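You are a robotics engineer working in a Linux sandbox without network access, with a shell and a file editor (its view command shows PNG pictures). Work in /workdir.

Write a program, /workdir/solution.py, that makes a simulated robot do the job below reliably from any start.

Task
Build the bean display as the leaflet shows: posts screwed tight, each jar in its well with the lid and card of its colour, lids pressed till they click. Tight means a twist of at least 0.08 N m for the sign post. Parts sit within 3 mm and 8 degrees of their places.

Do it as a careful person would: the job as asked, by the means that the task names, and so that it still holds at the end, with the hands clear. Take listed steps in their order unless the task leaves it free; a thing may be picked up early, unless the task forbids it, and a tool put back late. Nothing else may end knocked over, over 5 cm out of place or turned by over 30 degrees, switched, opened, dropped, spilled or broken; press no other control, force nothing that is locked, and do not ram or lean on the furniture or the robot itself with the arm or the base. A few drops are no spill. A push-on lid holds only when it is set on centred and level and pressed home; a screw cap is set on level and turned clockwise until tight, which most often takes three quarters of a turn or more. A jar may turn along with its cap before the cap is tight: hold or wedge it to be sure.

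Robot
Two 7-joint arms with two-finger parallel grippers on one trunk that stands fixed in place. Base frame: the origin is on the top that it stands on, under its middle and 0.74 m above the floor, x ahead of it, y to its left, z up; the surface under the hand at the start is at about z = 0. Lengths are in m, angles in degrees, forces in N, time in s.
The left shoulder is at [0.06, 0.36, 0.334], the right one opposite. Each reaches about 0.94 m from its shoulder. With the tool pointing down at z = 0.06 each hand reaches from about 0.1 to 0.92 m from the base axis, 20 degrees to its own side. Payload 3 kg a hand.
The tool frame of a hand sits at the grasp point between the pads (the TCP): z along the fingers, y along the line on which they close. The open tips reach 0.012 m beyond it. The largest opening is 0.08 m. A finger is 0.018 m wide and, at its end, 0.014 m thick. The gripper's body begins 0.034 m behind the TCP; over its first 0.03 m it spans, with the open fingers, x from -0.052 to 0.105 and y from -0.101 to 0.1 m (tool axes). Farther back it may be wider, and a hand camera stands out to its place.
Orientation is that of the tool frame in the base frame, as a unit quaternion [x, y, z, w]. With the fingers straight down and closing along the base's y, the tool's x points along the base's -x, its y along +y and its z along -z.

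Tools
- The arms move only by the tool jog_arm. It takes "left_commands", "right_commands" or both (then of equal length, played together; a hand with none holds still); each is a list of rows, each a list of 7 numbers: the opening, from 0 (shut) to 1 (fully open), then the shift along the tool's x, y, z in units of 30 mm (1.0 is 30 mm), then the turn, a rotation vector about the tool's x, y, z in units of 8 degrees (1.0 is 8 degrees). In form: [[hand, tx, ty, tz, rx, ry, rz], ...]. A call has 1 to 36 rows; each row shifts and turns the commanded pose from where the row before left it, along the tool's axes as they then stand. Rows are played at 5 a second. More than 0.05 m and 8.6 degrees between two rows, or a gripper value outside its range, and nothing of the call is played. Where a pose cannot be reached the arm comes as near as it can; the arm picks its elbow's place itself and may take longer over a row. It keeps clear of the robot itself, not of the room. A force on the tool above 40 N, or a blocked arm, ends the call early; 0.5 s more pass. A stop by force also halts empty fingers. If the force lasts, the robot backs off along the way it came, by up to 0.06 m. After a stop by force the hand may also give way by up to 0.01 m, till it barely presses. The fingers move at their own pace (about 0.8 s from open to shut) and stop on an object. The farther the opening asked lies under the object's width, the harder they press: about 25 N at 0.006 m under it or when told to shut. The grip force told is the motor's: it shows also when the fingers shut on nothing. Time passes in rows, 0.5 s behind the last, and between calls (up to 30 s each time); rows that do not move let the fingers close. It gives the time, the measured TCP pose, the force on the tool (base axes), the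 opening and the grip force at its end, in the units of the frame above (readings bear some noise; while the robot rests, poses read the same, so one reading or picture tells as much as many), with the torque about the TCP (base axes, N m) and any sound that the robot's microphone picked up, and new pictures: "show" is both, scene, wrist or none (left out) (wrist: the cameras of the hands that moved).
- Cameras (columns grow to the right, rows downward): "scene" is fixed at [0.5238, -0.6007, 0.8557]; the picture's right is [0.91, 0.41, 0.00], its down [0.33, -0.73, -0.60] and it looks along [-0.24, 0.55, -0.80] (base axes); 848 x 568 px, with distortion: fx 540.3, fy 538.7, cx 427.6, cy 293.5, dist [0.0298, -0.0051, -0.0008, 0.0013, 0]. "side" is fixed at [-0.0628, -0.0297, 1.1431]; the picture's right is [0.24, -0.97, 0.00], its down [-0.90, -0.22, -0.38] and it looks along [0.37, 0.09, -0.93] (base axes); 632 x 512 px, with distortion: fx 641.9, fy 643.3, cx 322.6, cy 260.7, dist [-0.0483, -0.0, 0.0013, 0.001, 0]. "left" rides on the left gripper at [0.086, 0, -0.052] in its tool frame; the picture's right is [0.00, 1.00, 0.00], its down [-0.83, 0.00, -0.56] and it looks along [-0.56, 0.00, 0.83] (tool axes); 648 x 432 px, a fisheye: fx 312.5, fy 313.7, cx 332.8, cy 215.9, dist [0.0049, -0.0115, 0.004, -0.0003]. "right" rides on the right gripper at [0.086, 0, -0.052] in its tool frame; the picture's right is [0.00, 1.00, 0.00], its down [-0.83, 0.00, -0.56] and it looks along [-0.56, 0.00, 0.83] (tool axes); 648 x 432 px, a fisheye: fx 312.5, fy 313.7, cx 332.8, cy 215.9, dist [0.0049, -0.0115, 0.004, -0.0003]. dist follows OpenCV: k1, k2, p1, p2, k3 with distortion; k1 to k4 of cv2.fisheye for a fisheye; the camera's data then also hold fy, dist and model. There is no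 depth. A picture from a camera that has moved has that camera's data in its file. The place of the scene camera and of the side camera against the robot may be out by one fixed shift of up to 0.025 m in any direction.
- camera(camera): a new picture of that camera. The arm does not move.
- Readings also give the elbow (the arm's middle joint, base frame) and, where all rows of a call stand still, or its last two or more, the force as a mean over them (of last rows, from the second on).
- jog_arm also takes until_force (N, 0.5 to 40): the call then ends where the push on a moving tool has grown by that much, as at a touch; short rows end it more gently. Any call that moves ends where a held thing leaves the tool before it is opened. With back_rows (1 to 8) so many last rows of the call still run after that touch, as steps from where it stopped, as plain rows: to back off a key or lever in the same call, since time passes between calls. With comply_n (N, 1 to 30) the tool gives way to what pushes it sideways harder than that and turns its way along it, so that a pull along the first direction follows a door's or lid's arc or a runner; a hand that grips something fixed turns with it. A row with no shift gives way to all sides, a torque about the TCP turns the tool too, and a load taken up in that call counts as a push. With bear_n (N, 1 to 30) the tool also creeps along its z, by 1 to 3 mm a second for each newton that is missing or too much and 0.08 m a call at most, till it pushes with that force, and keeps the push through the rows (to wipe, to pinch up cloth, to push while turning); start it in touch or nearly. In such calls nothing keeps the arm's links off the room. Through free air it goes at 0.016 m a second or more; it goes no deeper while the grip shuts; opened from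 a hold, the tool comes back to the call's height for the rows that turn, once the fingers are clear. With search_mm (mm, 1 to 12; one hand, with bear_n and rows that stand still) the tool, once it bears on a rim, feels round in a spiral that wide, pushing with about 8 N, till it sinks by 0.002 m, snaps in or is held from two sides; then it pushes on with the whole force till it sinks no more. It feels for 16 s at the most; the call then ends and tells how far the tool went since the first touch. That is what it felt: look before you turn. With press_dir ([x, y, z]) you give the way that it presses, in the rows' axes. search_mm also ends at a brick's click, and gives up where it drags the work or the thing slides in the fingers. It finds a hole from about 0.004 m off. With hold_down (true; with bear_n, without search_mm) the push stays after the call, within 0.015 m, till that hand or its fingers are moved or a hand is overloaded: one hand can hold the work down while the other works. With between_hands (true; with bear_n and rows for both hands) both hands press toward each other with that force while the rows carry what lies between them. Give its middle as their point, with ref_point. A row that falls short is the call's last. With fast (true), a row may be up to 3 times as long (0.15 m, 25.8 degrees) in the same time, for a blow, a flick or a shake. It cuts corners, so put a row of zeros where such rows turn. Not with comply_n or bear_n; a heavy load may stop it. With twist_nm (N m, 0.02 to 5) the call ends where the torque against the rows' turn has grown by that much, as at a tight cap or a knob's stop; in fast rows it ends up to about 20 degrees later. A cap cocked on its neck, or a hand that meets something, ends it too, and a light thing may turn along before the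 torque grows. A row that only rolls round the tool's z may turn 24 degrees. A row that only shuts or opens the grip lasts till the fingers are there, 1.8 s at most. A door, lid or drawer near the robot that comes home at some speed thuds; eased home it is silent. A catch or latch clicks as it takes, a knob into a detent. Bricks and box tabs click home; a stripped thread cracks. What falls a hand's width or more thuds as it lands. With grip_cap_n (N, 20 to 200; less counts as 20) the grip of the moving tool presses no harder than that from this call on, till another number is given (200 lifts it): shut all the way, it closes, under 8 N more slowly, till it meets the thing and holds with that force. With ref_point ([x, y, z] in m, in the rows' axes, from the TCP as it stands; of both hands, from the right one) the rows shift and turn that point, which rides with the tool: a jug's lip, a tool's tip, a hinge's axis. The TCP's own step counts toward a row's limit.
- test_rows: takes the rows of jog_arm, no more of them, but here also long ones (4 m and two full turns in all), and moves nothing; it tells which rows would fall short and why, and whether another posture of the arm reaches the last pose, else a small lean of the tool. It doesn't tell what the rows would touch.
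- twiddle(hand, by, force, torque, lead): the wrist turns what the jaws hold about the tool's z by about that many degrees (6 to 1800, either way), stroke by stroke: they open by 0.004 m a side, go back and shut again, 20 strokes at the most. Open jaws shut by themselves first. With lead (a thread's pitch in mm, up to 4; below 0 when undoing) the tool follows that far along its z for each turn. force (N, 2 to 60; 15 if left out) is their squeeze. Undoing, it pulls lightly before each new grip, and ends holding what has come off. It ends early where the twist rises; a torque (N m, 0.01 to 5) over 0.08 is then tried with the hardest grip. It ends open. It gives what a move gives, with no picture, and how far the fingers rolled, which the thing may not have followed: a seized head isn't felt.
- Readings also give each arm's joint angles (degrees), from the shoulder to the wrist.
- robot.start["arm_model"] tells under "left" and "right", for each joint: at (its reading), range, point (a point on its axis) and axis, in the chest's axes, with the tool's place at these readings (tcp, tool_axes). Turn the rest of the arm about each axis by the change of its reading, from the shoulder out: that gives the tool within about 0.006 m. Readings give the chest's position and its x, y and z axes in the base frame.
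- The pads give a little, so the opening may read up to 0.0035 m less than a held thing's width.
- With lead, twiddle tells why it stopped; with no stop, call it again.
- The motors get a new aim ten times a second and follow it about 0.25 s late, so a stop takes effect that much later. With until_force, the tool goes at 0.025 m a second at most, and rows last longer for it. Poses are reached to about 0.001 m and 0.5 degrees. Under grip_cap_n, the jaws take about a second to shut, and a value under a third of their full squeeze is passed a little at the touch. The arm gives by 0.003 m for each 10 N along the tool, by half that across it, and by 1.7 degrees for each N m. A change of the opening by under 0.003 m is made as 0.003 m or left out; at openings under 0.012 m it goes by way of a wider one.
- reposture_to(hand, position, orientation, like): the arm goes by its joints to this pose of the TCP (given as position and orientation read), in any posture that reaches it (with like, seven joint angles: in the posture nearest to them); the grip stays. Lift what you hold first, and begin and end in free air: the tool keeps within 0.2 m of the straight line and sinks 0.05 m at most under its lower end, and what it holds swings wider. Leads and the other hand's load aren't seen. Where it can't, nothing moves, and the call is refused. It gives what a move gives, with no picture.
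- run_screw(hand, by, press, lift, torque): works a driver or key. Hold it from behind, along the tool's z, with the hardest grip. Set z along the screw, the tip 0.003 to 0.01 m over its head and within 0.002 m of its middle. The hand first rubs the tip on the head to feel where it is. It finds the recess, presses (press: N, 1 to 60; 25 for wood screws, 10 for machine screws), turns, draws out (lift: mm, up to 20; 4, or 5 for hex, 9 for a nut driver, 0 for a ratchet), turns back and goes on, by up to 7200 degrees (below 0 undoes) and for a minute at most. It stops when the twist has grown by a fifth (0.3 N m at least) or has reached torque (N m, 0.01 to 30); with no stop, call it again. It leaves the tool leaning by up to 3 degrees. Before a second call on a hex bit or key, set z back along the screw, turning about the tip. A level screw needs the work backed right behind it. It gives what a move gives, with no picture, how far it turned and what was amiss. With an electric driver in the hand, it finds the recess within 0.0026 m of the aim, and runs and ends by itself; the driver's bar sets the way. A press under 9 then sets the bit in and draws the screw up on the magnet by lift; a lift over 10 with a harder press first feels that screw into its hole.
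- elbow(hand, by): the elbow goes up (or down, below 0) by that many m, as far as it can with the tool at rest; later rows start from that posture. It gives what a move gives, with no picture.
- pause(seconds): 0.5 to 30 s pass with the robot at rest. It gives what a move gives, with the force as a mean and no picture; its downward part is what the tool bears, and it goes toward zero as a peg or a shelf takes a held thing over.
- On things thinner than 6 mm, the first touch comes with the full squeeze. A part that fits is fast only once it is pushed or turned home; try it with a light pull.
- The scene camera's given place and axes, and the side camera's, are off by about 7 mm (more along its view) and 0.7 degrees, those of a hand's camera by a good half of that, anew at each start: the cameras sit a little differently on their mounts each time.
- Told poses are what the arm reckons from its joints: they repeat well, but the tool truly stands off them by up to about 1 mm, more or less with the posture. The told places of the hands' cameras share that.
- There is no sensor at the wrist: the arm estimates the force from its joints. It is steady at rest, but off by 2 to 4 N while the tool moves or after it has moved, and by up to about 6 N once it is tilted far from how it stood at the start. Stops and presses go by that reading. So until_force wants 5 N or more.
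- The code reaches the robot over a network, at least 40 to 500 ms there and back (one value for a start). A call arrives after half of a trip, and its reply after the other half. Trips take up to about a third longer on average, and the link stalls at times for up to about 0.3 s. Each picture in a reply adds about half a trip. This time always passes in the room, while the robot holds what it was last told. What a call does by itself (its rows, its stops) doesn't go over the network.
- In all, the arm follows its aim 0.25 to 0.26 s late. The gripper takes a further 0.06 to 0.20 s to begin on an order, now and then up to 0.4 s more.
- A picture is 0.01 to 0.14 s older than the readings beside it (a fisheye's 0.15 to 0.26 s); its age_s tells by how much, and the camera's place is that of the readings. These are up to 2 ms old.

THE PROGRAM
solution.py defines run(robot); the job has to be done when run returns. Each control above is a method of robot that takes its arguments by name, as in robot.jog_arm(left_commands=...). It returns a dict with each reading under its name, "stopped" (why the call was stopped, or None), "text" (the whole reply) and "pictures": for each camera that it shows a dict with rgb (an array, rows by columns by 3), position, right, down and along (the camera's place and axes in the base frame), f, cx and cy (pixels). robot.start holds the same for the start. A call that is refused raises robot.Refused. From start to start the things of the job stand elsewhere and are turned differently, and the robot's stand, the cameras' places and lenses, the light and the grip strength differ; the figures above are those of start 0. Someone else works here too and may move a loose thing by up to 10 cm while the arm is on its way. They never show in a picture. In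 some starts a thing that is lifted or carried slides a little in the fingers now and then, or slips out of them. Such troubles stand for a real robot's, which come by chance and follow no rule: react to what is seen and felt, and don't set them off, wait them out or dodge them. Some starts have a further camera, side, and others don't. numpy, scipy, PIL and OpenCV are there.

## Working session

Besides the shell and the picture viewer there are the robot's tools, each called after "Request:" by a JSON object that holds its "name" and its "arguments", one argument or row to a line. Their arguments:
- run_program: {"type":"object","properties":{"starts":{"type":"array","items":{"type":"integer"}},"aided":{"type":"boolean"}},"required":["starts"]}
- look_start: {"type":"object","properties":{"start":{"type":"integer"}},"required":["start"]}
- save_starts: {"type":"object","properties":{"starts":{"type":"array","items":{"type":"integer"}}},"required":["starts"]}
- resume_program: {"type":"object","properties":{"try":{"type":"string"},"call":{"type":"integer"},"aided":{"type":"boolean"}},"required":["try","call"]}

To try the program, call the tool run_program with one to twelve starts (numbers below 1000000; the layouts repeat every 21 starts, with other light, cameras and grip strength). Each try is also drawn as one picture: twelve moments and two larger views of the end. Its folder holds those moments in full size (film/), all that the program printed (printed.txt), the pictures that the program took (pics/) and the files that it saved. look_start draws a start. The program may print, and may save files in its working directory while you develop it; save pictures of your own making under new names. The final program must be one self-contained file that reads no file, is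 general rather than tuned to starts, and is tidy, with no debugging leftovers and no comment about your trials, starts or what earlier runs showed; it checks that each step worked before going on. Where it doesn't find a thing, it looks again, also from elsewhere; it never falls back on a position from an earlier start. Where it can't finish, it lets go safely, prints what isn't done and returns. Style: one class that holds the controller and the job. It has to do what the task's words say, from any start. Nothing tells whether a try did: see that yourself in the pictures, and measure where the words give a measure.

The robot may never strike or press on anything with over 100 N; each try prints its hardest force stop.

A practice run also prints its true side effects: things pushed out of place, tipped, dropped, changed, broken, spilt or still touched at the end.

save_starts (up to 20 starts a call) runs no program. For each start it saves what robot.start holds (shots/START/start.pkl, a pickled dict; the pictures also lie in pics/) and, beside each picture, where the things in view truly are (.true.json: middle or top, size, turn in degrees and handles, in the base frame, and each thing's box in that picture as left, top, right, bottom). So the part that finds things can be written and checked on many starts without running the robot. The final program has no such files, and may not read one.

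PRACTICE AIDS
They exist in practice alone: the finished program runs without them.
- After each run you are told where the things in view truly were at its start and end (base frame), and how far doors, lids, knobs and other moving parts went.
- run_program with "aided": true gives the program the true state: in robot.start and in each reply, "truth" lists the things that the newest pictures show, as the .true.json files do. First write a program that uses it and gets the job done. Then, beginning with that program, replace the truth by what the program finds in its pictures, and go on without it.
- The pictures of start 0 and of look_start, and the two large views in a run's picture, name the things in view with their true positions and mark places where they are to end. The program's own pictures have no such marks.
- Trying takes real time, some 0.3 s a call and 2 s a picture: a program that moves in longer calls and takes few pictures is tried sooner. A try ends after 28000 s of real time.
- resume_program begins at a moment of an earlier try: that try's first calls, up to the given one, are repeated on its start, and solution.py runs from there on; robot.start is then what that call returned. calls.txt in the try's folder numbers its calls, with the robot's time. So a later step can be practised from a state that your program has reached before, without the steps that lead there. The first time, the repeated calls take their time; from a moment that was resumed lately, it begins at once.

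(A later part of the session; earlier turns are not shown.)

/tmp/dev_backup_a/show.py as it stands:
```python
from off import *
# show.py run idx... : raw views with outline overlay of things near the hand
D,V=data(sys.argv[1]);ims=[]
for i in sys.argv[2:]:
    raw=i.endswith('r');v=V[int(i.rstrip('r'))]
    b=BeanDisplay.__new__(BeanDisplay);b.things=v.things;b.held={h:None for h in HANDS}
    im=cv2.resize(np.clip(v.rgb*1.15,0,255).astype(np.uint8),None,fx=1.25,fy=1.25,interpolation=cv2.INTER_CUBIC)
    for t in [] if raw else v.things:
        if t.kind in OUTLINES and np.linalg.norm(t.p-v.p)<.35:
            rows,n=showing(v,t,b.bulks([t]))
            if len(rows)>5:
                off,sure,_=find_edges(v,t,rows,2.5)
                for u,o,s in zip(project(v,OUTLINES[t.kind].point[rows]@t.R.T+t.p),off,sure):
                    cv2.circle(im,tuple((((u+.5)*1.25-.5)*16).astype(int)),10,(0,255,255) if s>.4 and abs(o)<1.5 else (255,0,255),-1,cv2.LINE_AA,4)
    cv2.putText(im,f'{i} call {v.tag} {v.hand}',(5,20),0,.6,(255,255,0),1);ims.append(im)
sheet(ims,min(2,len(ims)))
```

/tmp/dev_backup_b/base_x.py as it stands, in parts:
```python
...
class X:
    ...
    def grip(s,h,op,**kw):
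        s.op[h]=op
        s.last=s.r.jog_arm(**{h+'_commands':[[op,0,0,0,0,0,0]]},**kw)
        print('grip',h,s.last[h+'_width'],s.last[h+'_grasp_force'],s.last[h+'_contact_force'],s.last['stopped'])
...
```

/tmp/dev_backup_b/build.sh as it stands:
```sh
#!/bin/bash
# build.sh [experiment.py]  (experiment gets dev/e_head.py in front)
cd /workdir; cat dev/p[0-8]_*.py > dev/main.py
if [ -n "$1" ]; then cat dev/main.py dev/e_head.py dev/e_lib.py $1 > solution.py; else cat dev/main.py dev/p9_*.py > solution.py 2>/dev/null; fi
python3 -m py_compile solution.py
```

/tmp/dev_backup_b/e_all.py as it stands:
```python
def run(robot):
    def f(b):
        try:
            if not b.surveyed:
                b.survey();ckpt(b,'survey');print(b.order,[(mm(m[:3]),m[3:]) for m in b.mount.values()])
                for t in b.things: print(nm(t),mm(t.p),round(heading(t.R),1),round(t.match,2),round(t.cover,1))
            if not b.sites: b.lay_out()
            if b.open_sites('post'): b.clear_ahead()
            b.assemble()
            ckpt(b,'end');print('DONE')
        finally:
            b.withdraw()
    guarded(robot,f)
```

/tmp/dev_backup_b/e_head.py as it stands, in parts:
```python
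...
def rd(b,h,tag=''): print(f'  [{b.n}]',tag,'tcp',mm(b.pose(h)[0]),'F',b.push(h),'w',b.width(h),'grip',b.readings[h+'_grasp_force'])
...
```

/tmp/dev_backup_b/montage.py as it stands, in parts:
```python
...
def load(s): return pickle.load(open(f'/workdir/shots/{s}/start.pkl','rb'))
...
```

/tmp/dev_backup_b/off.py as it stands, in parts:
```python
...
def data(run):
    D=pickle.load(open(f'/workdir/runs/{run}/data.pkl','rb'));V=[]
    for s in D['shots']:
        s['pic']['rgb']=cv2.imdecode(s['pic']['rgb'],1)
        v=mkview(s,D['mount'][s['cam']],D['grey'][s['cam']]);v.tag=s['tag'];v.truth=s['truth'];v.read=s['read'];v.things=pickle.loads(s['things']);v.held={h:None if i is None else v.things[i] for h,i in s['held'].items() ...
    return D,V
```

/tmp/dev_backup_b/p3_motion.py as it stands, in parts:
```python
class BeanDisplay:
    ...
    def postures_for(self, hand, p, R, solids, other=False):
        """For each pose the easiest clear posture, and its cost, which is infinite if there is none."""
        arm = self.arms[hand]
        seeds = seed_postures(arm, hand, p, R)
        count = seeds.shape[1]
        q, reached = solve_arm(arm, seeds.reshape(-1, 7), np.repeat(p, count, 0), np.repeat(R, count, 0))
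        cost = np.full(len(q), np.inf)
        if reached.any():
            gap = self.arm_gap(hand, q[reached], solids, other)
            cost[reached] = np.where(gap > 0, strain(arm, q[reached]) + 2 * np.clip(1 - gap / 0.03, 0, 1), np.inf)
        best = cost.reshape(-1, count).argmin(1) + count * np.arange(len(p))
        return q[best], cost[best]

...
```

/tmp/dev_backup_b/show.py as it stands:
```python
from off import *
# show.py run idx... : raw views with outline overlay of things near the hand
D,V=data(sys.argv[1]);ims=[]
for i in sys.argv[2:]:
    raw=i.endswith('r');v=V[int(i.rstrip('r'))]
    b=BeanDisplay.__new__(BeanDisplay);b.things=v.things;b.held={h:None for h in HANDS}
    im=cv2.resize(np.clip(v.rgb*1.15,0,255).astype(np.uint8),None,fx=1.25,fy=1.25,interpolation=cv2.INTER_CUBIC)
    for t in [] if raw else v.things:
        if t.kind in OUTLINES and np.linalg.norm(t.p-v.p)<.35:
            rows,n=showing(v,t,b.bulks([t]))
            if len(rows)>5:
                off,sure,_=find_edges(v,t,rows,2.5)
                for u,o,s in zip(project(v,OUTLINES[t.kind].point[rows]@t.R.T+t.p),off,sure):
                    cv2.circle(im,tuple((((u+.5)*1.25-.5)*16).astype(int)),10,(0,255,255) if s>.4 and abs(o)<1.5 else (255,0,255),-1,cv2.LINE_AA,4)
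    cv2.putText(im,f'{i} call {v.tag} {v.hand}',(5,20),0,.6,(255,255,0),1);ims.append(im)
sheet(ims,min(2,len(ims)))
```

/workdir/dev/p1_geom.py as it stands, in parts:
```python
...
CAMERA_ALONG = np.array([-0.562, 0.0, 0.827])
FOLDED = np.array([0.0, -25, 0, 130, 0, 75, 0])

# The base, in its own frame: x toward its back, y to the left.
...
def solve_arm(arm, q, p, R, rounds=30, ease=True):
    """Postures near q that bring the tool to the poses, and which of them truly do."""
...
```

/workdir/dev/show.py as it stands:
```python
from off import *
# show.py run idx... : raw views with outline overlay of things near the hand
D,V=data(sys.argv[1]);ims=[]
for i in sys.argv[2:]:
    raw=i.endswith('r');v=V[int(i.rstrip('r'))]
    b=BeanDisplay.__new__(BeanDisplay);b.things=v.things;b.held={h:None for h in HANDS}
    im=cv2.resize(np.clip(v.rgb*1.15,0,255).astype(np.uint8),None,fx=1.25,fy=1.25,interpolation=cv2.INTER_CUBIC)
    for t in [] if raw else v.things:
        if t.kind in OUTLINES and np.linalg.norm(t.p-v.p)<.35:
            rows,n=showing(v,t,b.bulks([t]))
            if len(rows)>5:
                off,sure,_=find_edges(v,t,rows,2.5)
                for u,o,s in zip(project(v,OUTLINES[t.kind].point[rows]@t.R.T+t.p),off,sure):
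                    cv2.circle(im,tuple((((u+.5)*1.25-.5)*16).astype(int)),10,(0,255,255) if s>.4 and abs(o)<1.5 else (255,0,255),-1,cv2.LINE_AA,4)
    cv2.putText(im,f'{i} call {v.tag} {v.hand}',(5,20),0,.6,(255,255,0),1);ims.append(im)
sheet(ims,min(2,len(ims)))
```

View /workdir/runs/025_start23/film.png

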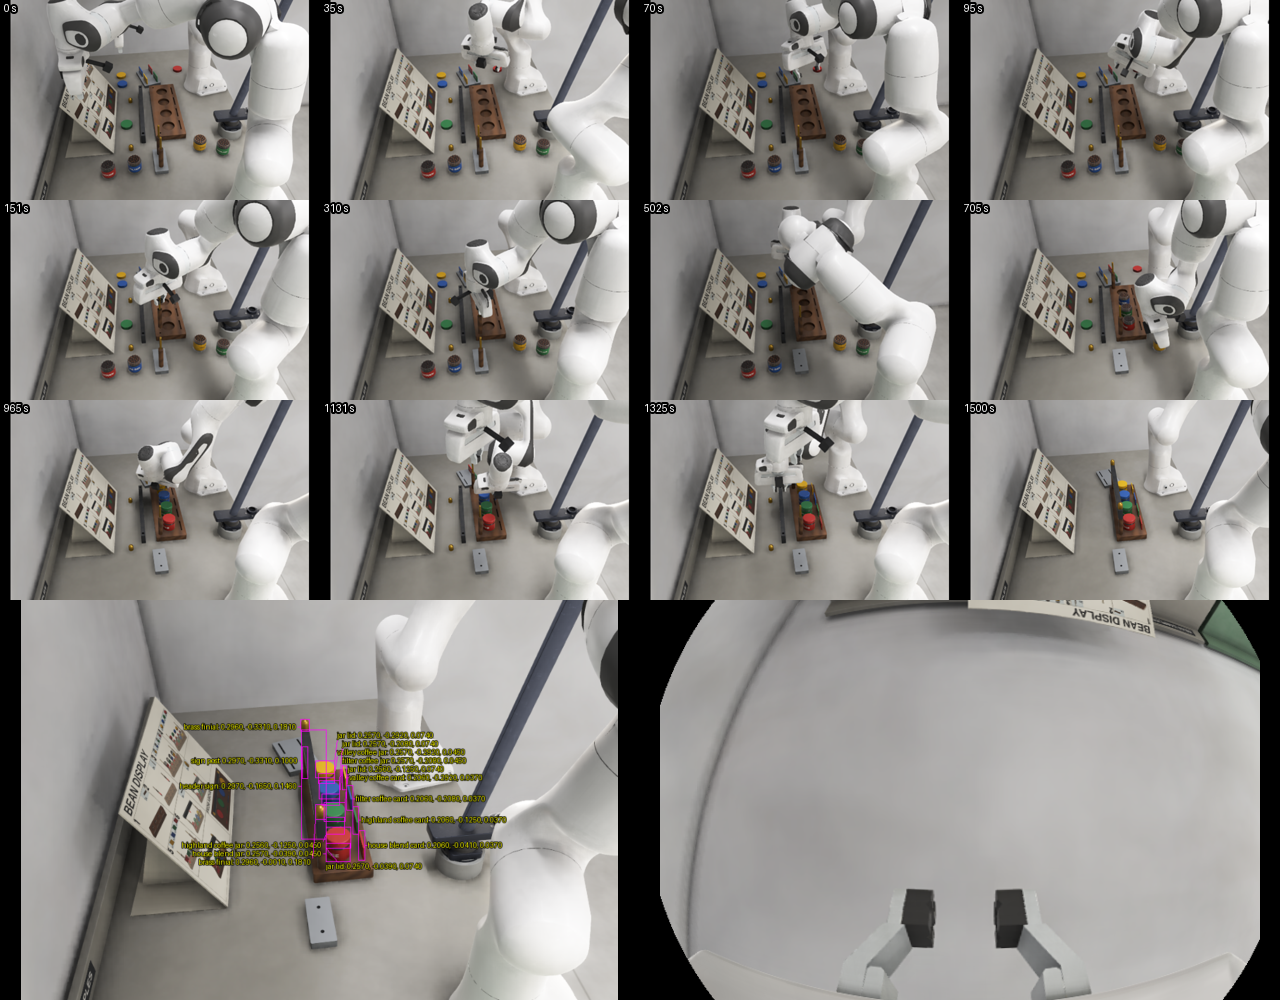

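```bash
cd /workdir; for s in 21 23 14 22; do stat -c '%y %n' runs/025_start$s/log.txt runs/025_start$s/ck_survey.pkl; done; sed -n '1,2p;21,72p' runs/025_start23/log.txt | cut -c1-190 | grep -v "^       {"
```

```text
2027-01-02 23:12:22.363190428 +0000 runs/025_start21/log.txt
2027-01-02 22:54:49.484909435 +0000 runs/025_start21/ck_survey.pkl
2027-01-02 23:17:26.516903749 +0000 runs/025_start23/log.txt
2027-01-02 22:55:07.511835280 +0000 runs/025_start23/ck_survey.pkl
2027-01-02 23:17:56.511978391 +0000 runs/025_start14/log.txt
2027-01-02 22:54:52.609063068 +0000 runs/025_start14/ck_survey.pkl
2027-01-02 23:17:20.136651870 +0000 runs/025_start22/log.txt
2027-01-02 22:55:04.038936007 +0000 runs/025_start22/ck_survey.pkl
-- ckpt survey ['red', 'green', 'blue', 'yellow'] [(array([ 0.5,  1.3, -1.4]), array([0.32, 0.01, 0.4 ])), (array([ 1.1, -2.4, -6.2]), array([-0.28, -0.11, -0.06]))]
base [ 255.2 -170.2    0.1] 0.0 0.0 0.0
holder [314.9 127.8   0. ] 0.7 0.0 0.0
rack [ 315.8 -458.9    0. ] 15.1 0.0 0.0
-- ckpt 53 == post [315.3  97.7  18. ] -> [299.2  -5.2  28.1] left pitch 0 grip [  0.   0. 136.] cost 0.6 t=120 cpu=15
      #19 confirms post m0.80 c1.00 d[ 0.8 -0.3  0. ] r[0. 0. 0.]
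      #20 track_base base m0.96 c0.90 d[ 0.  -0.6  0. ] r[ 0.   0.  -0.1]
      #20 sight_load post m0.74 c0.81 d[ 1.7 -2.5 -0.3] r[-0.86 -0.49  0.  ]
      #20 sight_load post m0.81 c0.78 d[ 1.1 -1.5 -2.8] r[ 1.62  0.9  -0.  ]
   [65] jog_arm left stopped in row 6 (left hand): FORCE [299.7  -6.  173.7] [-1.2  0.5  2.4]
   [67] bear 8 {'search_mm': 3} sank -0.5 went [ 3.1  1.  -0.5] F [-1.4 -0.3  2.2]
   [67] lower False off [3.5 1.  9. ] F [-1.4 -0.3  2.2] w 0.0076
      #21 track_base base m0.88 c0.91 d[ 0.2 -0.2  0. ] r[ 0.    0.   -0.03]
      #21 sight_load post m0.83 c0.81 d[-0.1 -0.5 -0.1] r[-0.2  -0.01 -0.  ]
      #21 sight_load post m0.85 c0.80 d[ 2.8  0.3 -1.8] r[ 0.59 -2.67 -0.  ]
   [73] jog_arm left stopped in row 6 (left hand): FORCE [299.9  -5.8 173.2] [-0.7 -0.4  2. ]
   [75] bear 8 {'search_mm': 3} sank -0.4 went [ 2.8  0.8 -0.4] F [-0.5 -0.2  2.5]
   [75] lower False off [2.8 0.8 8.5] F [-0.5 -0.2  2.5] w 0.0076
      #22 track_base base m0.93 c0.50 d[-0.7 -0.1  0. ] r[ 0.    0.   -0.01]
      #22 sight_load post m0.91 c0.81 d[ 0.6 -1.1  0.5] r[-0.45 -0.4  -0.  ]
      #22 sight_load post m0.90 c0.79 d[ 0.7 -1.2  0.6] r[-0.57 -0.45 -0.  ]
   [81] jog_arm left stopped in row 10 (left hand): FORCE [299.8  -5.8 166. ] [-1.  -0.1  2.7]
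   [81] lower True off [0.1 0.4 2.2] F [-1.  -0.1  2.7] w 0.0076
   [84] twiddle left the twist at the wrist rose to the torque asked for [299.9  -5.6 161.4] [-0.5  0.2 -0.1]
   [85] twiddle left the twist at the wrist rose to the torque asked for [299.9  -5.5 161.2] [-0.5  0.3 -0.1]
      #23 track_base base m0.88 c0.94 d[ 0.9 -0.3  0. ] r[ 0.   0.  -0.1]
      #23 sits post m0.84 c0.91 d[-3.2 -0.4 -2.6] r[-0.33  0.51  0.  ]
-- ckpt 88 == post [314.5 157.8  18. ] -> [ 299.  -336.6   28.1] left pitch 0 grip [  0.   0. 136.] cost 1.7 t=328 cpu=16
      #24 confirms post m0.51 c1.00 d[ 0.8 -0.8  0. ] r[0. 0. 0.]
      #25 track_base base m0.89 c0.59 d[0.4 0.5 0. ] r[ 0.  0. -0.]
      #25 sight_load post m0.81 c0.79 d[ 0.3  1.5 -0.1] r[0.35 0.02 0.  ]
      #25 sight_load post m0.92 c0.78 d[ 0.3  2.7 -3.6] r[-2.74 -0.06 -0.01]
      #26 track_base base m0.92 c0.46 d[-0.5  0.2  0. ] r[0.   0.   0.14]
      #26 sight_load post m0.90 c0.74 d[-0.5  0.5 -0.9] r[0.28 0.25 0.01]
      #26 sight_load post m0.91 c0.74 d[-0.6  0.7 -1.2] r[0.19 0.21 0.01]
   [109] jog_arm left stopped in row 10 (left hand): FORCE [ 301.3 -346.   173.5] [-0.1  0.2  2.2]
   [111] bear 8 {'search_mm': 3} sank -0.4 went [ 0.1 -2.5 -0.4] F [0.1 0.6 3.9]
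   [111] lower False off [-0.1 -3.4  5.1] F [0.1 0.6 3.9] w 0.0076
      #27 track_base base m0.87 c0.83 d[ 0.8 -0.6  0. ] r[ 0.    0.   -0.15]
      #27 sight_load post m0.84 c0.78 d[-1.4 -1.3  0.9] r[-0.25  0.66  0.  ]
      #27 sight_load post m0.87 c0.78 d[-0.4 -1.   3.5] r[-0.62  2.11  0.01]
   [117] jog_arm left stopped in row 10 (left hand): FORCE [ 308.8 -333.9  173.1] [-0.1  0.4  2.3]
   [119] bear 8 {'search_mm': 3} sank -0.7 went [ 3.   0.6 -0.7] F [-1.1  0.   4.3]
   [119] lower False off [3.  0.3 5.2] F [-1.1  0.   4.3] w 0.0076
      #28 track_base base m1.00 c0.29 d[-0.3  0.6  0. ] r[0.  0.  0.1]
      #28 sight_load post m0.78 c0.76 d[ 0.  -0.7  0.9] r[-0.26 -0.16  0.  ]
      #28 sight_load post m0.80 c0.76 d[ 0.1 -1.   3.2] r[-2.22 -1.21  0.01]
```

```bash
cd /workdir/dev; cat off.py | cut -c1-220 | head -70; python3 show.py 025_start23 20 22 25 27
```

```text
import sys;sys.path.insert(0,'/workdir/dev')
from main import *
import pickle,glob,time
from truth import truth
from mont import mont
np.set_printoptions(precision=2,suppress=True,linewidth=200)
def mkview(s,mount=np.zeros(6),grey=None):
    pic=s['pic'];h=s['cam'];rd=s['read']
    rgb=pic['rgb'].astype(np.float32)
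    if grey is None:
        c=rgb[20:280:4,80:570:4].reshape(-1,3)+1;grey=np.median(c/c[:,1:2],0)
    R=Rotation.from_matrix(np.array([pic['right'],pic['down'],pic['along']]).T).as_matrix()
    tp,tR=np.array(rd[h+'_position']),Rotation.from_quat(rd[h+'_orientation']).as_matrix()
    return Record(hand=h,rgb=(rgb/grey).astype(np.float32),p=pic['position']+R@mount[:3],R=R@turn_matrix(mount[3:]),told_p=pic['position'],told_R=R,lens=np.r_[pic['dist'][::-1],1],focal=np.array([pic['f'],pic['fy']]),cen
def draw(v,things,solids=[],scale=2,reach=2):
    im=cv2.resize(np.clip(v.rgb,0,255).astype(np.uint8),None,fx=scale,fy=scale,interpolation=cv2.INTER_CUBIC)
    for t in things:
        rows,n=showing(v,t,solids)
        if len(rows)<2: continue
        off,sure,_=find_edges(v,t,rows,reach)
        uv=project(v,OUTLINES[t.kind].point[rows]@t.R.T+t.p)
        for u,o,s in zip(uv,off,sure):
            cv2.circle(im,tuple((((u+.5)*scale-.5)*16).astype(int)),16,(0,255,255) if s>.4 and abs(o)<1.5 else (255,0,255),-1,cv2.LINE_AA,4)
    return im
def rec(kind,p,yaw=0,colour=None): return part(kind,p,spin(UP,yaw),colour)

def load(f):
    S=pickle.load(open(f,'rb'));V=[];greys={}
    for s in S:
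        v=mkview(s,grey=greys.get(s['cam']));greys[s['cam']]=v.grey;v.tag=s['tag'];v.truth=s['truth'];V.append(v)
    return V
def calib(V,verbose=False):
    first=[v for v in V if v.tag in('first','survey 2')][0] if V[0].tag!='first' else V[0]
    base=find_bar([first],'base','wood',BASE_HALF,BASE_TOP);out=[]
    for h in HANDS:
        W=[v for v in V if v.hand==h]
        if not W: continue
        G=[fit([v],base,free(.02,.02,.02,2,2,3),(14,8,4,2.5,2),[]) for v in W]
        use=[(v,g) for v,g in zip(W,G) if g.match>.7 and g.cover>.6]
        m,p,R=solve_mount(*zip(*use))
        for v in W: mounted(v,m)
        res=np.array([fit([v],Record(**{**vars(base),'p':p,'R':R}),free(.003,.003,.003,0,0,1),(3,2),[]).p-p for v,g in use])
        if verbose: print(h,len(use),m[:3]*1000,m[3:],'base',p*1000,heading(R).round(2),'res',res.std(0)*1000)
        out.append((p,R))
    base.p,base.R=np.mean([o[0] for o in out],0),out[0][1]
    return base
FILES=[f for f in sorted(glob.glob('/workdir/runs/00[78]_*/shots.pkl')) if int(f.split('start')[1].split('/')[0]) not in(2,6,7)]
NAMES={'house':'red','highland':'green','filter':'blue','valley':'yellow'}
def truths(st):
    out=[]
    for t in truth(st):
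        k=t['name'].split()[-1];out.append((k,NAMES.get(t['name'].split()[0]),np.array(t['centre']),t['yaw']))
    return out
def startof(f): return int(f.split('start')[1].split('/')[0])
def crop(v,t,solids=[],size=None,px=230,z=.03):
    c=project(v,t.p+z*UP);d=np.linalg.norm(v.p-t.p);r=(size or .05)*312/d
    sc=px/(2*r);M=np.array([[sc,0,px/2-c[0]*sc],[0,sc,px/2-c[1]*sc]])
    im=cv2.warpAffine(np.clip(v.rgb*1.3,0,255).astype(np.uint8),M,(px,px),flags=cv2.INTER_CUBIC)
    rows,n=showing(v,t,solids)
    if len(rows)>1:
        off,sure,_=find_edges(v,t,rows,2.5);uv=project(v,OUTLINES[t.kind].point[rows]@t.R.T+t.p)
        for u,o,s in zip(uv,off,sure):
            cv2.circle(im,tuple(((M@np.r_[u,1])*16).astype(int)),14,(0,255,255) if s>.4 and abs(o)<1.5 else (255,0,255),-1,cv2.LINE_AA,4)
    return im
def sheet(ims,cols=8,out='/workdir/dev/out/a.png'):
    while len(ims)%cols: ims.append(np.zeros_like(ims[0]))
    cv2.imwrite(out,np.vstack([np.hstack(ims[i:i+cols]) for i in range(0,len(ims),cols)])[...,::-1])
def data(run):
    D=pickle.load(open(f'/workdir/runs/{run}/data.pkl','rb'));V=[]
    for s in D['shots']:
```

View /workdir/dev/out/a.png

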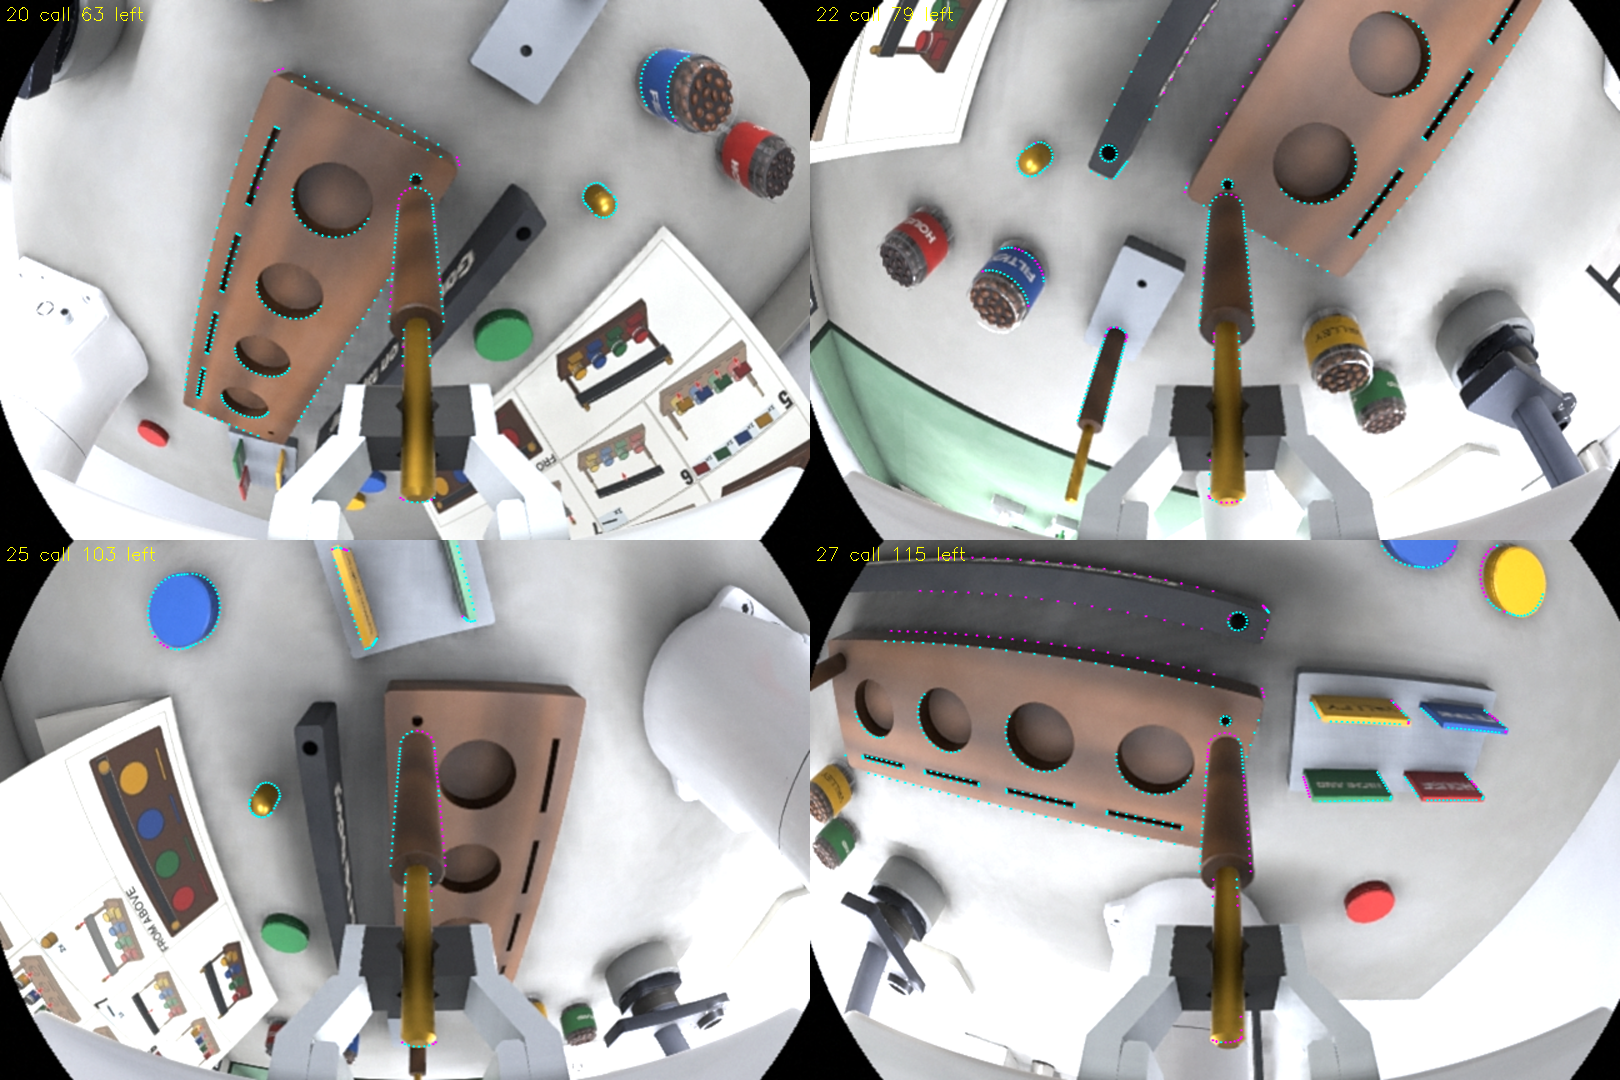

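```bash
cd /workdir/dev; sed -n '70,90p' off.py | cut -c1-260; cat > t.py <<'E'
from fake import *
for run in ('025_start21','025_start23','025_start14','025_start22'):
    D,V=data(run)
    for i,(s,v) in enumerate(zip(D['shots'],V)):
        h=s['cam'];k=s['held'][h]
        if k is None or v.things[k].kind!='post': continue
        t=v.things[k];rd=s['read'];tp,tR=np.array(rd[h+'_position']),Rotation.from_quat(rd[h+'_orientation']).as_matrix()
        T=s['truth'];T=T['things'] if isinstance(T,dict) else T
        mid=t.p+t.R@[0,0,.0715]
        for x in T:
            if 'post' in x['name'] and np.linalg.norm(x['centre']-mid)<.02:
                print(run,i,'truth mid',((x['centre']-tp)@tR*1000).round(1),'tilt',x['tilt'],'| believed',((mid-tp)@tR*1000).round(1),'bottom',(t.grip.p*1000).round(1))
E
python3 t.py
```

```text
    for s in D['shots']:
        s['pic']['rgb']=cv2.imdecode(s['pic']['rgb'],1)
        v=mkview(s,D['mount'][s['cam']],D['grey'][s['cam']]);v.tag=s['tag'];v.truth=s['truth'];v.read=s['read'];v.things=pickle.loads(s['things']);v.held={h:None if i is None else v.things[i] for h,i in s['held'].items()};V.append(v)
    return D,V
025_start21 23 truth mid [-0.5  0.  64. ] tilt 0 | believed [ 0.  -0.  64.5] bottom [  0.  -0. 136.]
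025_start23 25 truth mid [-1.4  0.3 64. ] tilt 0 | believed [-0.4  0.  64.1] bottom [ -0.4  -0.  135.6]
025_start23 26 truth mid [-2.3  0.  64.2] tilt 3 | believed [-6.5 -0.3 67.8] bottom [ -3.1  -0.3 139.2]
025_start23 27 truth mid [-2.9 -0.4 64.2] tilt 3 | believed [-6.7 -0.1 68.7] bottom [ -3.7   0.1 140.1]
025_start23 28 truth mid [-3.3  0.6 63.2] tilt 3 | believed [-7.5  0.7 67.9] bottom [ -5.4   0.9 139.3]
025_start14 20 truth mid [-0.4 -0.4 64.1] tilt 0 | believed [-0.3  0.  64. ] bottom [ -0.3   0.  135.5]
025_start22 20 truth mid [-0.3  0.3 63.4] tilt 0 | believed [-0.4  0.  63.8] bottom [ -0.4  -0.  135.3]
```

```bash
cd /workdir; awk '/ckpt 2[0-9][0-9] == .* lid/,/ckpt 3[0-9][0-9] == .* card/' runs/025_start23/log.txt | cut -c1-170 | grep -v "^       {" | head -24; echo ...; awk '/== sign/,/== finial/' runs/025_start23/log.txt | cut -c1-170 | grep -v "^       {"; echo; grep -h '==' runs/025_start23/log.txt | cut -c9-150 | tail -14
```

```text
-- ckpt 220 == green lid [441.1 -97.    0. ] -> [ 257.8 -123.3   66.1] left pitch 0 grip [ 0.   0.  14.5] cost 4.2 t=748 cpu=35
      #44 confirms green lid m0.83 c1.00 d[-0.4 -0.4  0. ] r[0. 0. 0.]
      #45 track_base base m0.94 c0.39 d[-0.2  0.1  0. ] r[0.   0.   0.07]
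      #45 sight_load green lid m0.90 c0.79 d[0.  0.2 0.5] r[-0.21  0.38 -0.  ]
      #45 sight_load green lid m0.90 c0.79 d[-0.3  0.   0.8] r[-0.43  0.77  0.  ]
      #45 centred green jar m0.73 c1.00 d[-1.4 -1.1  0. ] r[0. 0. 0.]
   [234] jog_arm left stopped in row 11 (left hand): FORCE [ 255.8 -124.4   81.3] [ 1.3 -1.2  3.6]
   [234] lower True off [-0.1  0.1  1.5] F [ 1.3 -1.2  3.6] w 0.0513
   [235] heard snap
   [236] bear 30 {} sank -2.1 went [ 0.9 -0.5 -2.1] F [ 0.  -0.1  9.4]
   [238] SHORT left by [-1.   1.  -3.2] [0.27 0.31 0.  ] at [ 255.7 -123.9  141. ] q [ 67.1  13.3   0.9 133.1  -1.1  33.7  98.6] | []
   [239] SHORT left by [-1.   1.  -3.5] [0.38 0.34 0.  ] at [ 255.7 -123.9  140.7] q [ 67.1  13.4   0.9 133.1  -1.1  33.7  98.6] | []
      #46 track_base base m0.97 c0.43 d[0.2 0.  0. ] r[ 0.    0.   -0.02]
      #46 sits green lid m0.95 c1.00 d[-0.4 -0.9 -1.1] r[-0.36  0.83 -0.  ]
-- ckpt 239 == blue lid [ 458.1 -418.9    0. ] -> [ 257.3 -207.2   66.1] right pitch 30 grip [ 0.   0.  17.4] cost 5.2 t=800 cpu=41
      #47 confirms blue lid m0.96 c1.00 d[ 0.5 -1.   0. ] r[0. 0. 0.]
      #48 track_base base m1.00 c0.48 d[0.2 1.  0. ] r[0.   0.   0.04]
      #48 sight_load blue lid m0.84 c0.86 d[ 0.2  0.4 -0.5] r[-0.04  0.04  0.  ]
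      #48 sight_load blue lid m0.86 c0.84 d[ 0.3  0.5 -0.9] r[ 0.48 -0.48 -0.01]
      #48 centred blue jar m0.00 c0.00 d[0. 0. 0.] r[0. 0. 0.]
   [256] jog_arm right stopped in row 11 (right hand): FORCE [ 258.3 -205.7   84.5] [-0.7  1.1 -0.5]
   [256] lower True off [0.6 0.5 0.5] F [-0.7  1.1 -0.5] w 0.0511
   [257] heard snap
   [258] bear 30 {} sank -1.8 went [-0.8 -0.6 -1.4] F [ 1.5  0.8 -1. ]
...
-- ckpt 446 == sign [ 368.1 -160.8    0. ] -> [ 296.7 -165.6  123.1] right pitch 0 grip [ 0.  10.  49.5] cost 5.7 t=1288 cpu=62
      #70 confirms sign m0.56 c0.70 d[0.7 1.5 0. ] r[0.   0.   0.17]
      #71 track_base base m0.81 c0.20 d[ 0.2 -0.   0. ] r[0.   0.   0.01]
      #71 sight_load sign m0.75 c0.26 d[-0.3 -0.1  0.5] r[-0.18  0.    0.01]
      #71 sight_load sign m0.73 c0.26 d[-0.3 -0.1  0.7] r[-0.16  0.   -0.  ]
   [458] jog_arm right stopped in row 34 (right hand): FORCE [ 368.6 -148.9   48.8] [ 0.8  0.5 -0.4]
   [458] lower True off [-0.6  0.5  0.5] F [ 0.8  0.5 -0.4] w 0.0175
   CARRY_OUT FAILED
-- ckpt 460 == sign [ 368.7 -159.3    0. ] -> [ 296.8 -165.7  123.1] right pitch 0 grip [ 0.  10.  49.5] cost 5.6 t=1325 cpu=63
      #72 confirms sign m0.54 c0.68 d[0.1 0.1 0. ] r[0.   0.   0.19]
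      #73 track_base base m0.75 c0.19 d[-0.2 -0.2  0. ] r[ 0.    0.   -0.05]
      #73 sight_load sign m0.75 c0.26 d[-0.5 -0.   0.3] r[-0.04  0.   -0.07]
      #73 sight_load sign m0.71 c0.26 d[-0.5  0.1  0.5] r[ 0.04  0.   -0.07]
   [472] jog_arm right stopped in row 34 (right hand): FORCE [ 369.9 -149.5   49.2] [-0.5  0.7 -1. ]
   [472] lower True off [0.5 0.2 0.2] F [-0.5  0.7 -1. ] w 0.0175
   CARRY_OUT FAILED
-- ckpt 474 == sign [ 368.8 -159.2    0. ] -> [ 296.7 -165.9  123.1] right pitch 0 grip [ 0.  20.  49.5] cost 5.8 t=1361 cpu=63
      #74 confirms sign m0.61 c0.66 d[1.2 0.2 0. ] r[0.  0.  0.4]
      #75 track_base base m0.84 c0.25 d[0.5 0.4 0. ] r[0.   0.   0.05]
      #76 sight_load sign m0.83 c0.62 d[ 0.8 -1.6  0.8] r[-0.26  0.02  0.16]
      #76 sight_load sign m0.92 c0.62 d[ 0.8 -3.2  0.9] r[-0.74  0.05  0.03]
   [488] jog_arm right stopped in row 34 (right hand): FORCE [ 296.9 -143.9  171.7] [-0.2  0.9 -1. ]
   [488] lower True off [0.5 0.7 0.6] F [-0.2  0.9 -1. ] w 0.0175
      #77 track_base base m0.76 c0.36 d[0.1 0.1 0. ] r[0.   0.   0.01]
      #77 sits sign m0.72 c0.60 d[0.4 0.1 0.8] r[0.19 0.13 0.16]
-- ckpt 491 == finial [425.7  45.7   0. ] -> [297.3  -0.3 168.1] left pitch 0 grip [ 0.  0. 22.] cost 2.4 t=1403 cpu=70

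220 == green lid [441.1 -97.    0. ] -> [ 257.8 -123.3   66.1] left pitch 0 grip [ 0.   0.  14.5] cost 4.2 t=748 cpu=35
239 == blue lid [ 458.1 -418.9    0. ] -> [ 257.3 -207.2   66.1] right pitch 30 grip [ 0.   0.  17.4] cost 5.2 t=800 cpu=41
261 == red lid [ 141.  -528.4    0. ] -> [258.2 -38.2  66.1] right pitch 42 grip [ 0.   0.  17.4] cost 6.4 t=854 cpu=45
287 == yellow lid [ 463.5 -504.7    0. ] -> [ 257.3 -290.9   66.1] right pitch 30 grip [ 0.   7.  17.4] cost 9.1 t=922 cpu=49
311 == yellow card [ 332.4 -413.     5. ] -> [207.7 -38.5  14.1] right pitch -15 grip [ -0. -22.  44.] cost 6.9 t=975 cpu=54
333 == yellow card [207.7 -38.5  14.1] -> [ 206.6 -289.5   14.1] left pitch -30 grip [ -0. -22.  49.] cost 10.4 t=1027 cpu=56
362 == blue card [ 353.1 -490.5    5. ] -> [ 206.8 -207.3   14.1] right pitch 30 grip [ 0. 22. 44.] cost 6.2 t=1094 cpu=58
389 == red card [ 299.2 -504.8    5. ] -> [206.8 -37.9  14.1] right pitch -15 grip [ -0. -22.  44.] cost 6.3 t=1157 cpu=60
418 == green card [ 278.4 -427.4    5. ] -> [ 206.6 -123.6   14.1] right pitch 30 grip [ 0. 22. 44.] cost 6.6 t=1226 cpu=61
446 == sign [ 368.1 -160.8    0. ] -> [ 296.7 -165.6  123.1] right pitch 0 grip [ 0.  10.  49.5] cost 5.7 t=1288 cpu=62
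460 == sign [ 368.7 -159.3    0. ] -> [ 296.8 -165.7  123.1] right pitch 0 grip [ 0.  10.  49.5] cost 5.6 t=1325 cpu=63
474 == sign [ 368.8 -159.2    0. ] -> [ 296.7 -165.9  123.1] right pitch 0 grip [ 0.  20.  49.5] cost 5.8 t=1361 cpu=63
491 == finial [425.7  45.7   0. ] -> [297.3  -0.3 168.1] left pitch 0 grip [ 0.  0. 22.] cost 2.4 t=1403 cpu=70
512 == finial [ 419.4 -267.9    0. ] -> [ 296.5 -332.   168.1] left pitch 15 grip [-0. -0. 22.] cost 3.4 t=1454 cpu=74
```

```bash
cd /workdir; for s in 14 22; do echo "### $s"; grep -h '==\|CARRY_OUT\|RELOC' runs/025_start$s/log.txt | cut -c9-140 | awk 'NR>4 && NR<26'; done
```

```text
### 14
133 == green jar [169.  100.8   0. ] -> [ 259.3 -125.7   13.8] right pitch 15 grip [-0. -0. 43.] cost 1.6 t=443 cpu=25
ATE green jar True [76.9 15.8  0. ]
_OUT FAILED
143 == green jar [246.  116.6   0. ] -> [ 259.3 -125.7   13.8] right pitch -15 grip [ 0.  0. 43.] cost 1.5 t=461 cpu=28
160 == yellow jar [110.3 178.2   0. ] -> [ 258.2 -294.1   13.8] left pitch 15 grip [-0. -0. 43.] cost 7.4 t=494 cpu=30
ATE yellow jar True [-0.5  0.   0. ]
_OUT FAILED
186 == yellow jar [109.8 178.3   0. ] -> [ 258.2 -294.1   13.8] left pitch 15 grip [-0. -0. 43.] cost 7.4 t=542 cpu=33
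_OUT FAILED
209 == yellow jar [109.8 178.3   0. ] -> [ 258.2 -294.1   13.8] right pitch 15 grip [-0. -0. 43.] cost 7.9 t=607 cpu=52
_OUT FAILED
231 == yellow jar [110.6 177.4   0. ] -> [ 258.2 -294.1   13.8] right pitch 15 grip [-0. -0. 43.] cost 7.7 t=649 cpu=54
_OUT FAILED
246 == yellow jar [110.6 177.1   0. ] -> [ 258.2 -294.1   13.8] right pitch 0 grip [ 0.  0. 43.] cost 7.7 t=707 cpu=86
_OUT FAILED
266 == yellow jar [110.2 176.6   0. ] -> [ 258.2 -294.1   13.8] right pitch -15 grip [ 0.  0. 43.] cost 7.9 t=772 cpu=114
296 == green lid [ 442.1 -165.4    0. ] -> [ 260.6 -126.3   65.8] left pitch 0 grip [ 0.   0.  14.5] cost 3.9 t=826 cpu=123
318 == red lid [ 454.  -262.7    0. ] -> [259.3 -41.1  65.8] left pitch 0 grip [ 0.   0.  14.5] cost 3.9 t=876 cpu=129
337 == blue lid [ 137.7 -584.2    0. ] -> [ 259.3 -209.6   65.8] right pitch 30 grip [ 0.   0.  17.4] cost 5.1 t=916 cpu=134
363 == yellow lid [ 396. -436.    0.] -> [ 259.7 -293.4   65.8] right pitch 30 grip [ 0.   7.  17.4] cost 8.6 t=982 cpu=137
384 == yellow card [ 311.7 -416.9    5. ] -> [208.7 -41.   13.8] right pitch -30 grip [ -0. -22.  49.] cost 7.4 t=1021 cpu=142
### 22
123 == yellow jar [588.6 148.1   0. ] -> [ 258.6 -245.9   14.1] left pitch 0 grip [ 0.  0. 43.] cost 1.4 t=448 cpu=23
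143 == blue jar [ 89.8 107.1   0. ] -> [ 258.  -160.9   14.1] right pitch 15 grip [-0. -0. 43.] cost 2.0 t=495 cpu=25
163 == green lid [ 446.2 -409.1    0. ] -> [258.1 -77.1  66.1] right pitch 0 grip [ 0.   0.  14.5] cost 3.8 t=540 cpu=31
182 == yellow lid [ 419.5 -247.4    0. ] -> [ 259.7 -245.2   66.1] left pitch 0 grip [ 0.   0.  14.5] cost 4.2 t=587 cpu=36
206 == blue lid [ 462.3 -511.9    0. ] -> [ 257.9 -161.1   66.1] right pitch 15 grip [-0.  -0.  16.4] cost 4.8 t=645 cpu=41
229 == red lid [ 245.3 -378.     0. ] -> [257.6   6.6  66.1] right pitch 0 grip [ 0.   7.  14.5] cost 9.7 t=696 cpu=42
_OUT FAILED
249 == red lid [ 245.8 -377.1    0. ] -> [257.6   6.6  66.1] right pitch 15 grip [-0.  -0.  16.4] cost 10.3 t=765 cpu=66
_OUT FAILED
264 == red lid [ 245.7 -377.1    0. ] -> [257.4   7.4  66.1] right pitch 0 grip [ 0.   7.  14.5] cost 12.8 t=817 cpu=85
_OUT FAILED
283 == red lid [ 245.1 -376.4    0. ] -> [257.3   7.7  66.1] right pitch 15 grip [-0.  -0.  16.4] cost 16.2 t=880 cpu=108
_OUT FAILED
302 == red lid [ 244.4 -376.5    0. ] -> [257.3   7.7  66.1] right pitch 0 grip [ 0.   7.  14.5] cost 16.8 t=939 cpu=129
_OUT FAILED
321 == red lid [ 245.3 -373.     0. ] -> [257.3   7.7  66.1] right pitch 30 grip [ 0.  -7.  17.4] cost 13.5 t=1003 cpu=152
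356 == yellow card [ 383.  -374.4    5. ] -> [ 208.5 -246.    14.1] left pitch -15 grip [ -0. -22.  44.] cost 4.5 t=1079 cpu=158
383 == green card [ 326.8 -375.6    5. ] -> [207.7 -77.5  14.1] left pitch 0 grip [  0. -22.  49.] cost 5.1 t=1143 cpu=161
410 == blue card [ 382.9 -455.5    5. ] -> [ 207.6 -161.4   14.1] right pitch 15 grip [ 0. 22. 44.] cost 6.3 t=1203 cpu=164
435 == red card [ 327.4 -455.8    5. ] -> [207.    5.5  14.1] right pitch -15 grip [ -0. -22.  44.] cost 6.9 t=1260 cpu=165
462 == sign [ 354.9 -104.8    0. ] -> [ 298.3 -118.8  123.1] left pitch 0 grip [ 0.   0.  49.5] cost 5.1 t=1319 cpu=166
```

```bash
cd /workdir/dev; python3 - <<'E'
s=open('p3_motion.py').read()
old='''        q, reached = solve_arm(arm, seeds.reshape(-1, 7), np.repeat(p, count, 0), np.repeat(R, count, 0))
        cost = np.full(len(q), np.inf)
'''
new='''        q, reached = solve_arm(arm, seeds.reshape(-1, 7), np.repeat(p, count, 0), np.repeat(R, count, 0))
        reached &= np.abs(q[:, 4]) < WRIST_ROLL
        cost = np.full(len(q), np.inf)
'''
assert old in s; s=s.replace(old,new); open('p3_motion.py','w').write(s)
s=open('p1_geom.py').read()
old='FOLDED = np.array([0.0, -25, 0, 130, 0, 75, 0])\n'
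new=old+'# From a wrist that is rolled farther over than this, a load cannot be brought away upright.\nWRIST_ROLL = 120\n'
s=s.replace(old,new); open('p1_geom.py','w').write(s)
E
./build.sh dev/e_all.py; sed -i 's/^    if .\_. in st: b=state(st,.survey.);b.sites=\[\]/    if "_" in st: b=state(st,"survey");b.sites=[]/' plantest.py; (OMP_NUM_THREADS=1 timeout 570 python3 plantest.py 0 025_start22 025_start23 3 4 5 6 7 8 9 10 > /tmp/pt1.txt 2>&1 &  OMP_NUM_THREADS=1 timeout 570 python3 plantest.py 11 12 13 025_start14 15 16 17 18 19 20 > /tmp/pt2.txt 2>&1; wait); cat /tmp/pt1.txt /tmp/pt2.txt; python3 -c "
import pickle;s=pickle.load(open('/workdir/shots/0/start.pkl','rb'));print(s['arm_model']['left']['range'])"
```

```text
0 [0.26 0.03] 28 s (2s)
025_start22 [ 0.25 -0.12] 51 s li:l-15 c7 RELAY[ 245. -378.]->[360. 200.] | (7s)
025_start23 [ 0.26 -0.17] 45 s (3s) | ca:r42 c12
3 [ 0.2  -0.12] 45 s (4s) | po:l15 c4 | li:r52 c14 | FAIL card[array([ 289., -499.])]
4 [ 0.26 -0.17] 43 s (2s) | SLIDE | ca:r42 c12
5 [ 0.26 -0.17] 40 s (1s) | ca:r42 c12
6 [ 0.26 -0.17] 34 s (2s) | SLIDE | ca:r42 c12
7 [ 0.26 -0.17] 35 s (4s) | ca:r42 c12
8 [ 0.26 -0.02] 38 s (3s)
9 [ 0.2  -0.02] 44 s (3s) | ca:l0 c7 RELAY[ 275. -312.]->[158. 106.]
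10 [ 0.26 -0.07] 31 s (3s)
11 [0.26 0.13] 84 s fi:r-15 c4 RELAY[151. 226.]->[ 460. -190.] | (6s) | po:l15 c5
12 [ 0.26 -0.17] 46 s (4s) | ca:r42 c12
13 [ 0.26 -0.02] 43 s (3s)
025_start14 [ 0.26 -0.17] 44 s (2s) | SLIDE | ca:r42 c12
15 [0.26 0.13] 52 s (2s) | po:r-15 c4
16 [ 0.26 -0.17] 50 s (3s) | ca:r42 c12
17 [ 0.26 -0.02] 45 s (2s) | SLIDE
18 [ 0.26 -0.07] 50 s (2s) | po:r15 c4
19 [0.26 0.03] 31 s (1s)
20 [0.26 0.03] 33 s (2s) | SLIDE
[[-164.0, 164.0], [-99.0, 99.0], [-164.0, 164.0], [6.0, 174.0], [-164.0, 164.0], [-33.0, 179.0], [-209.0, 119.0]]
```

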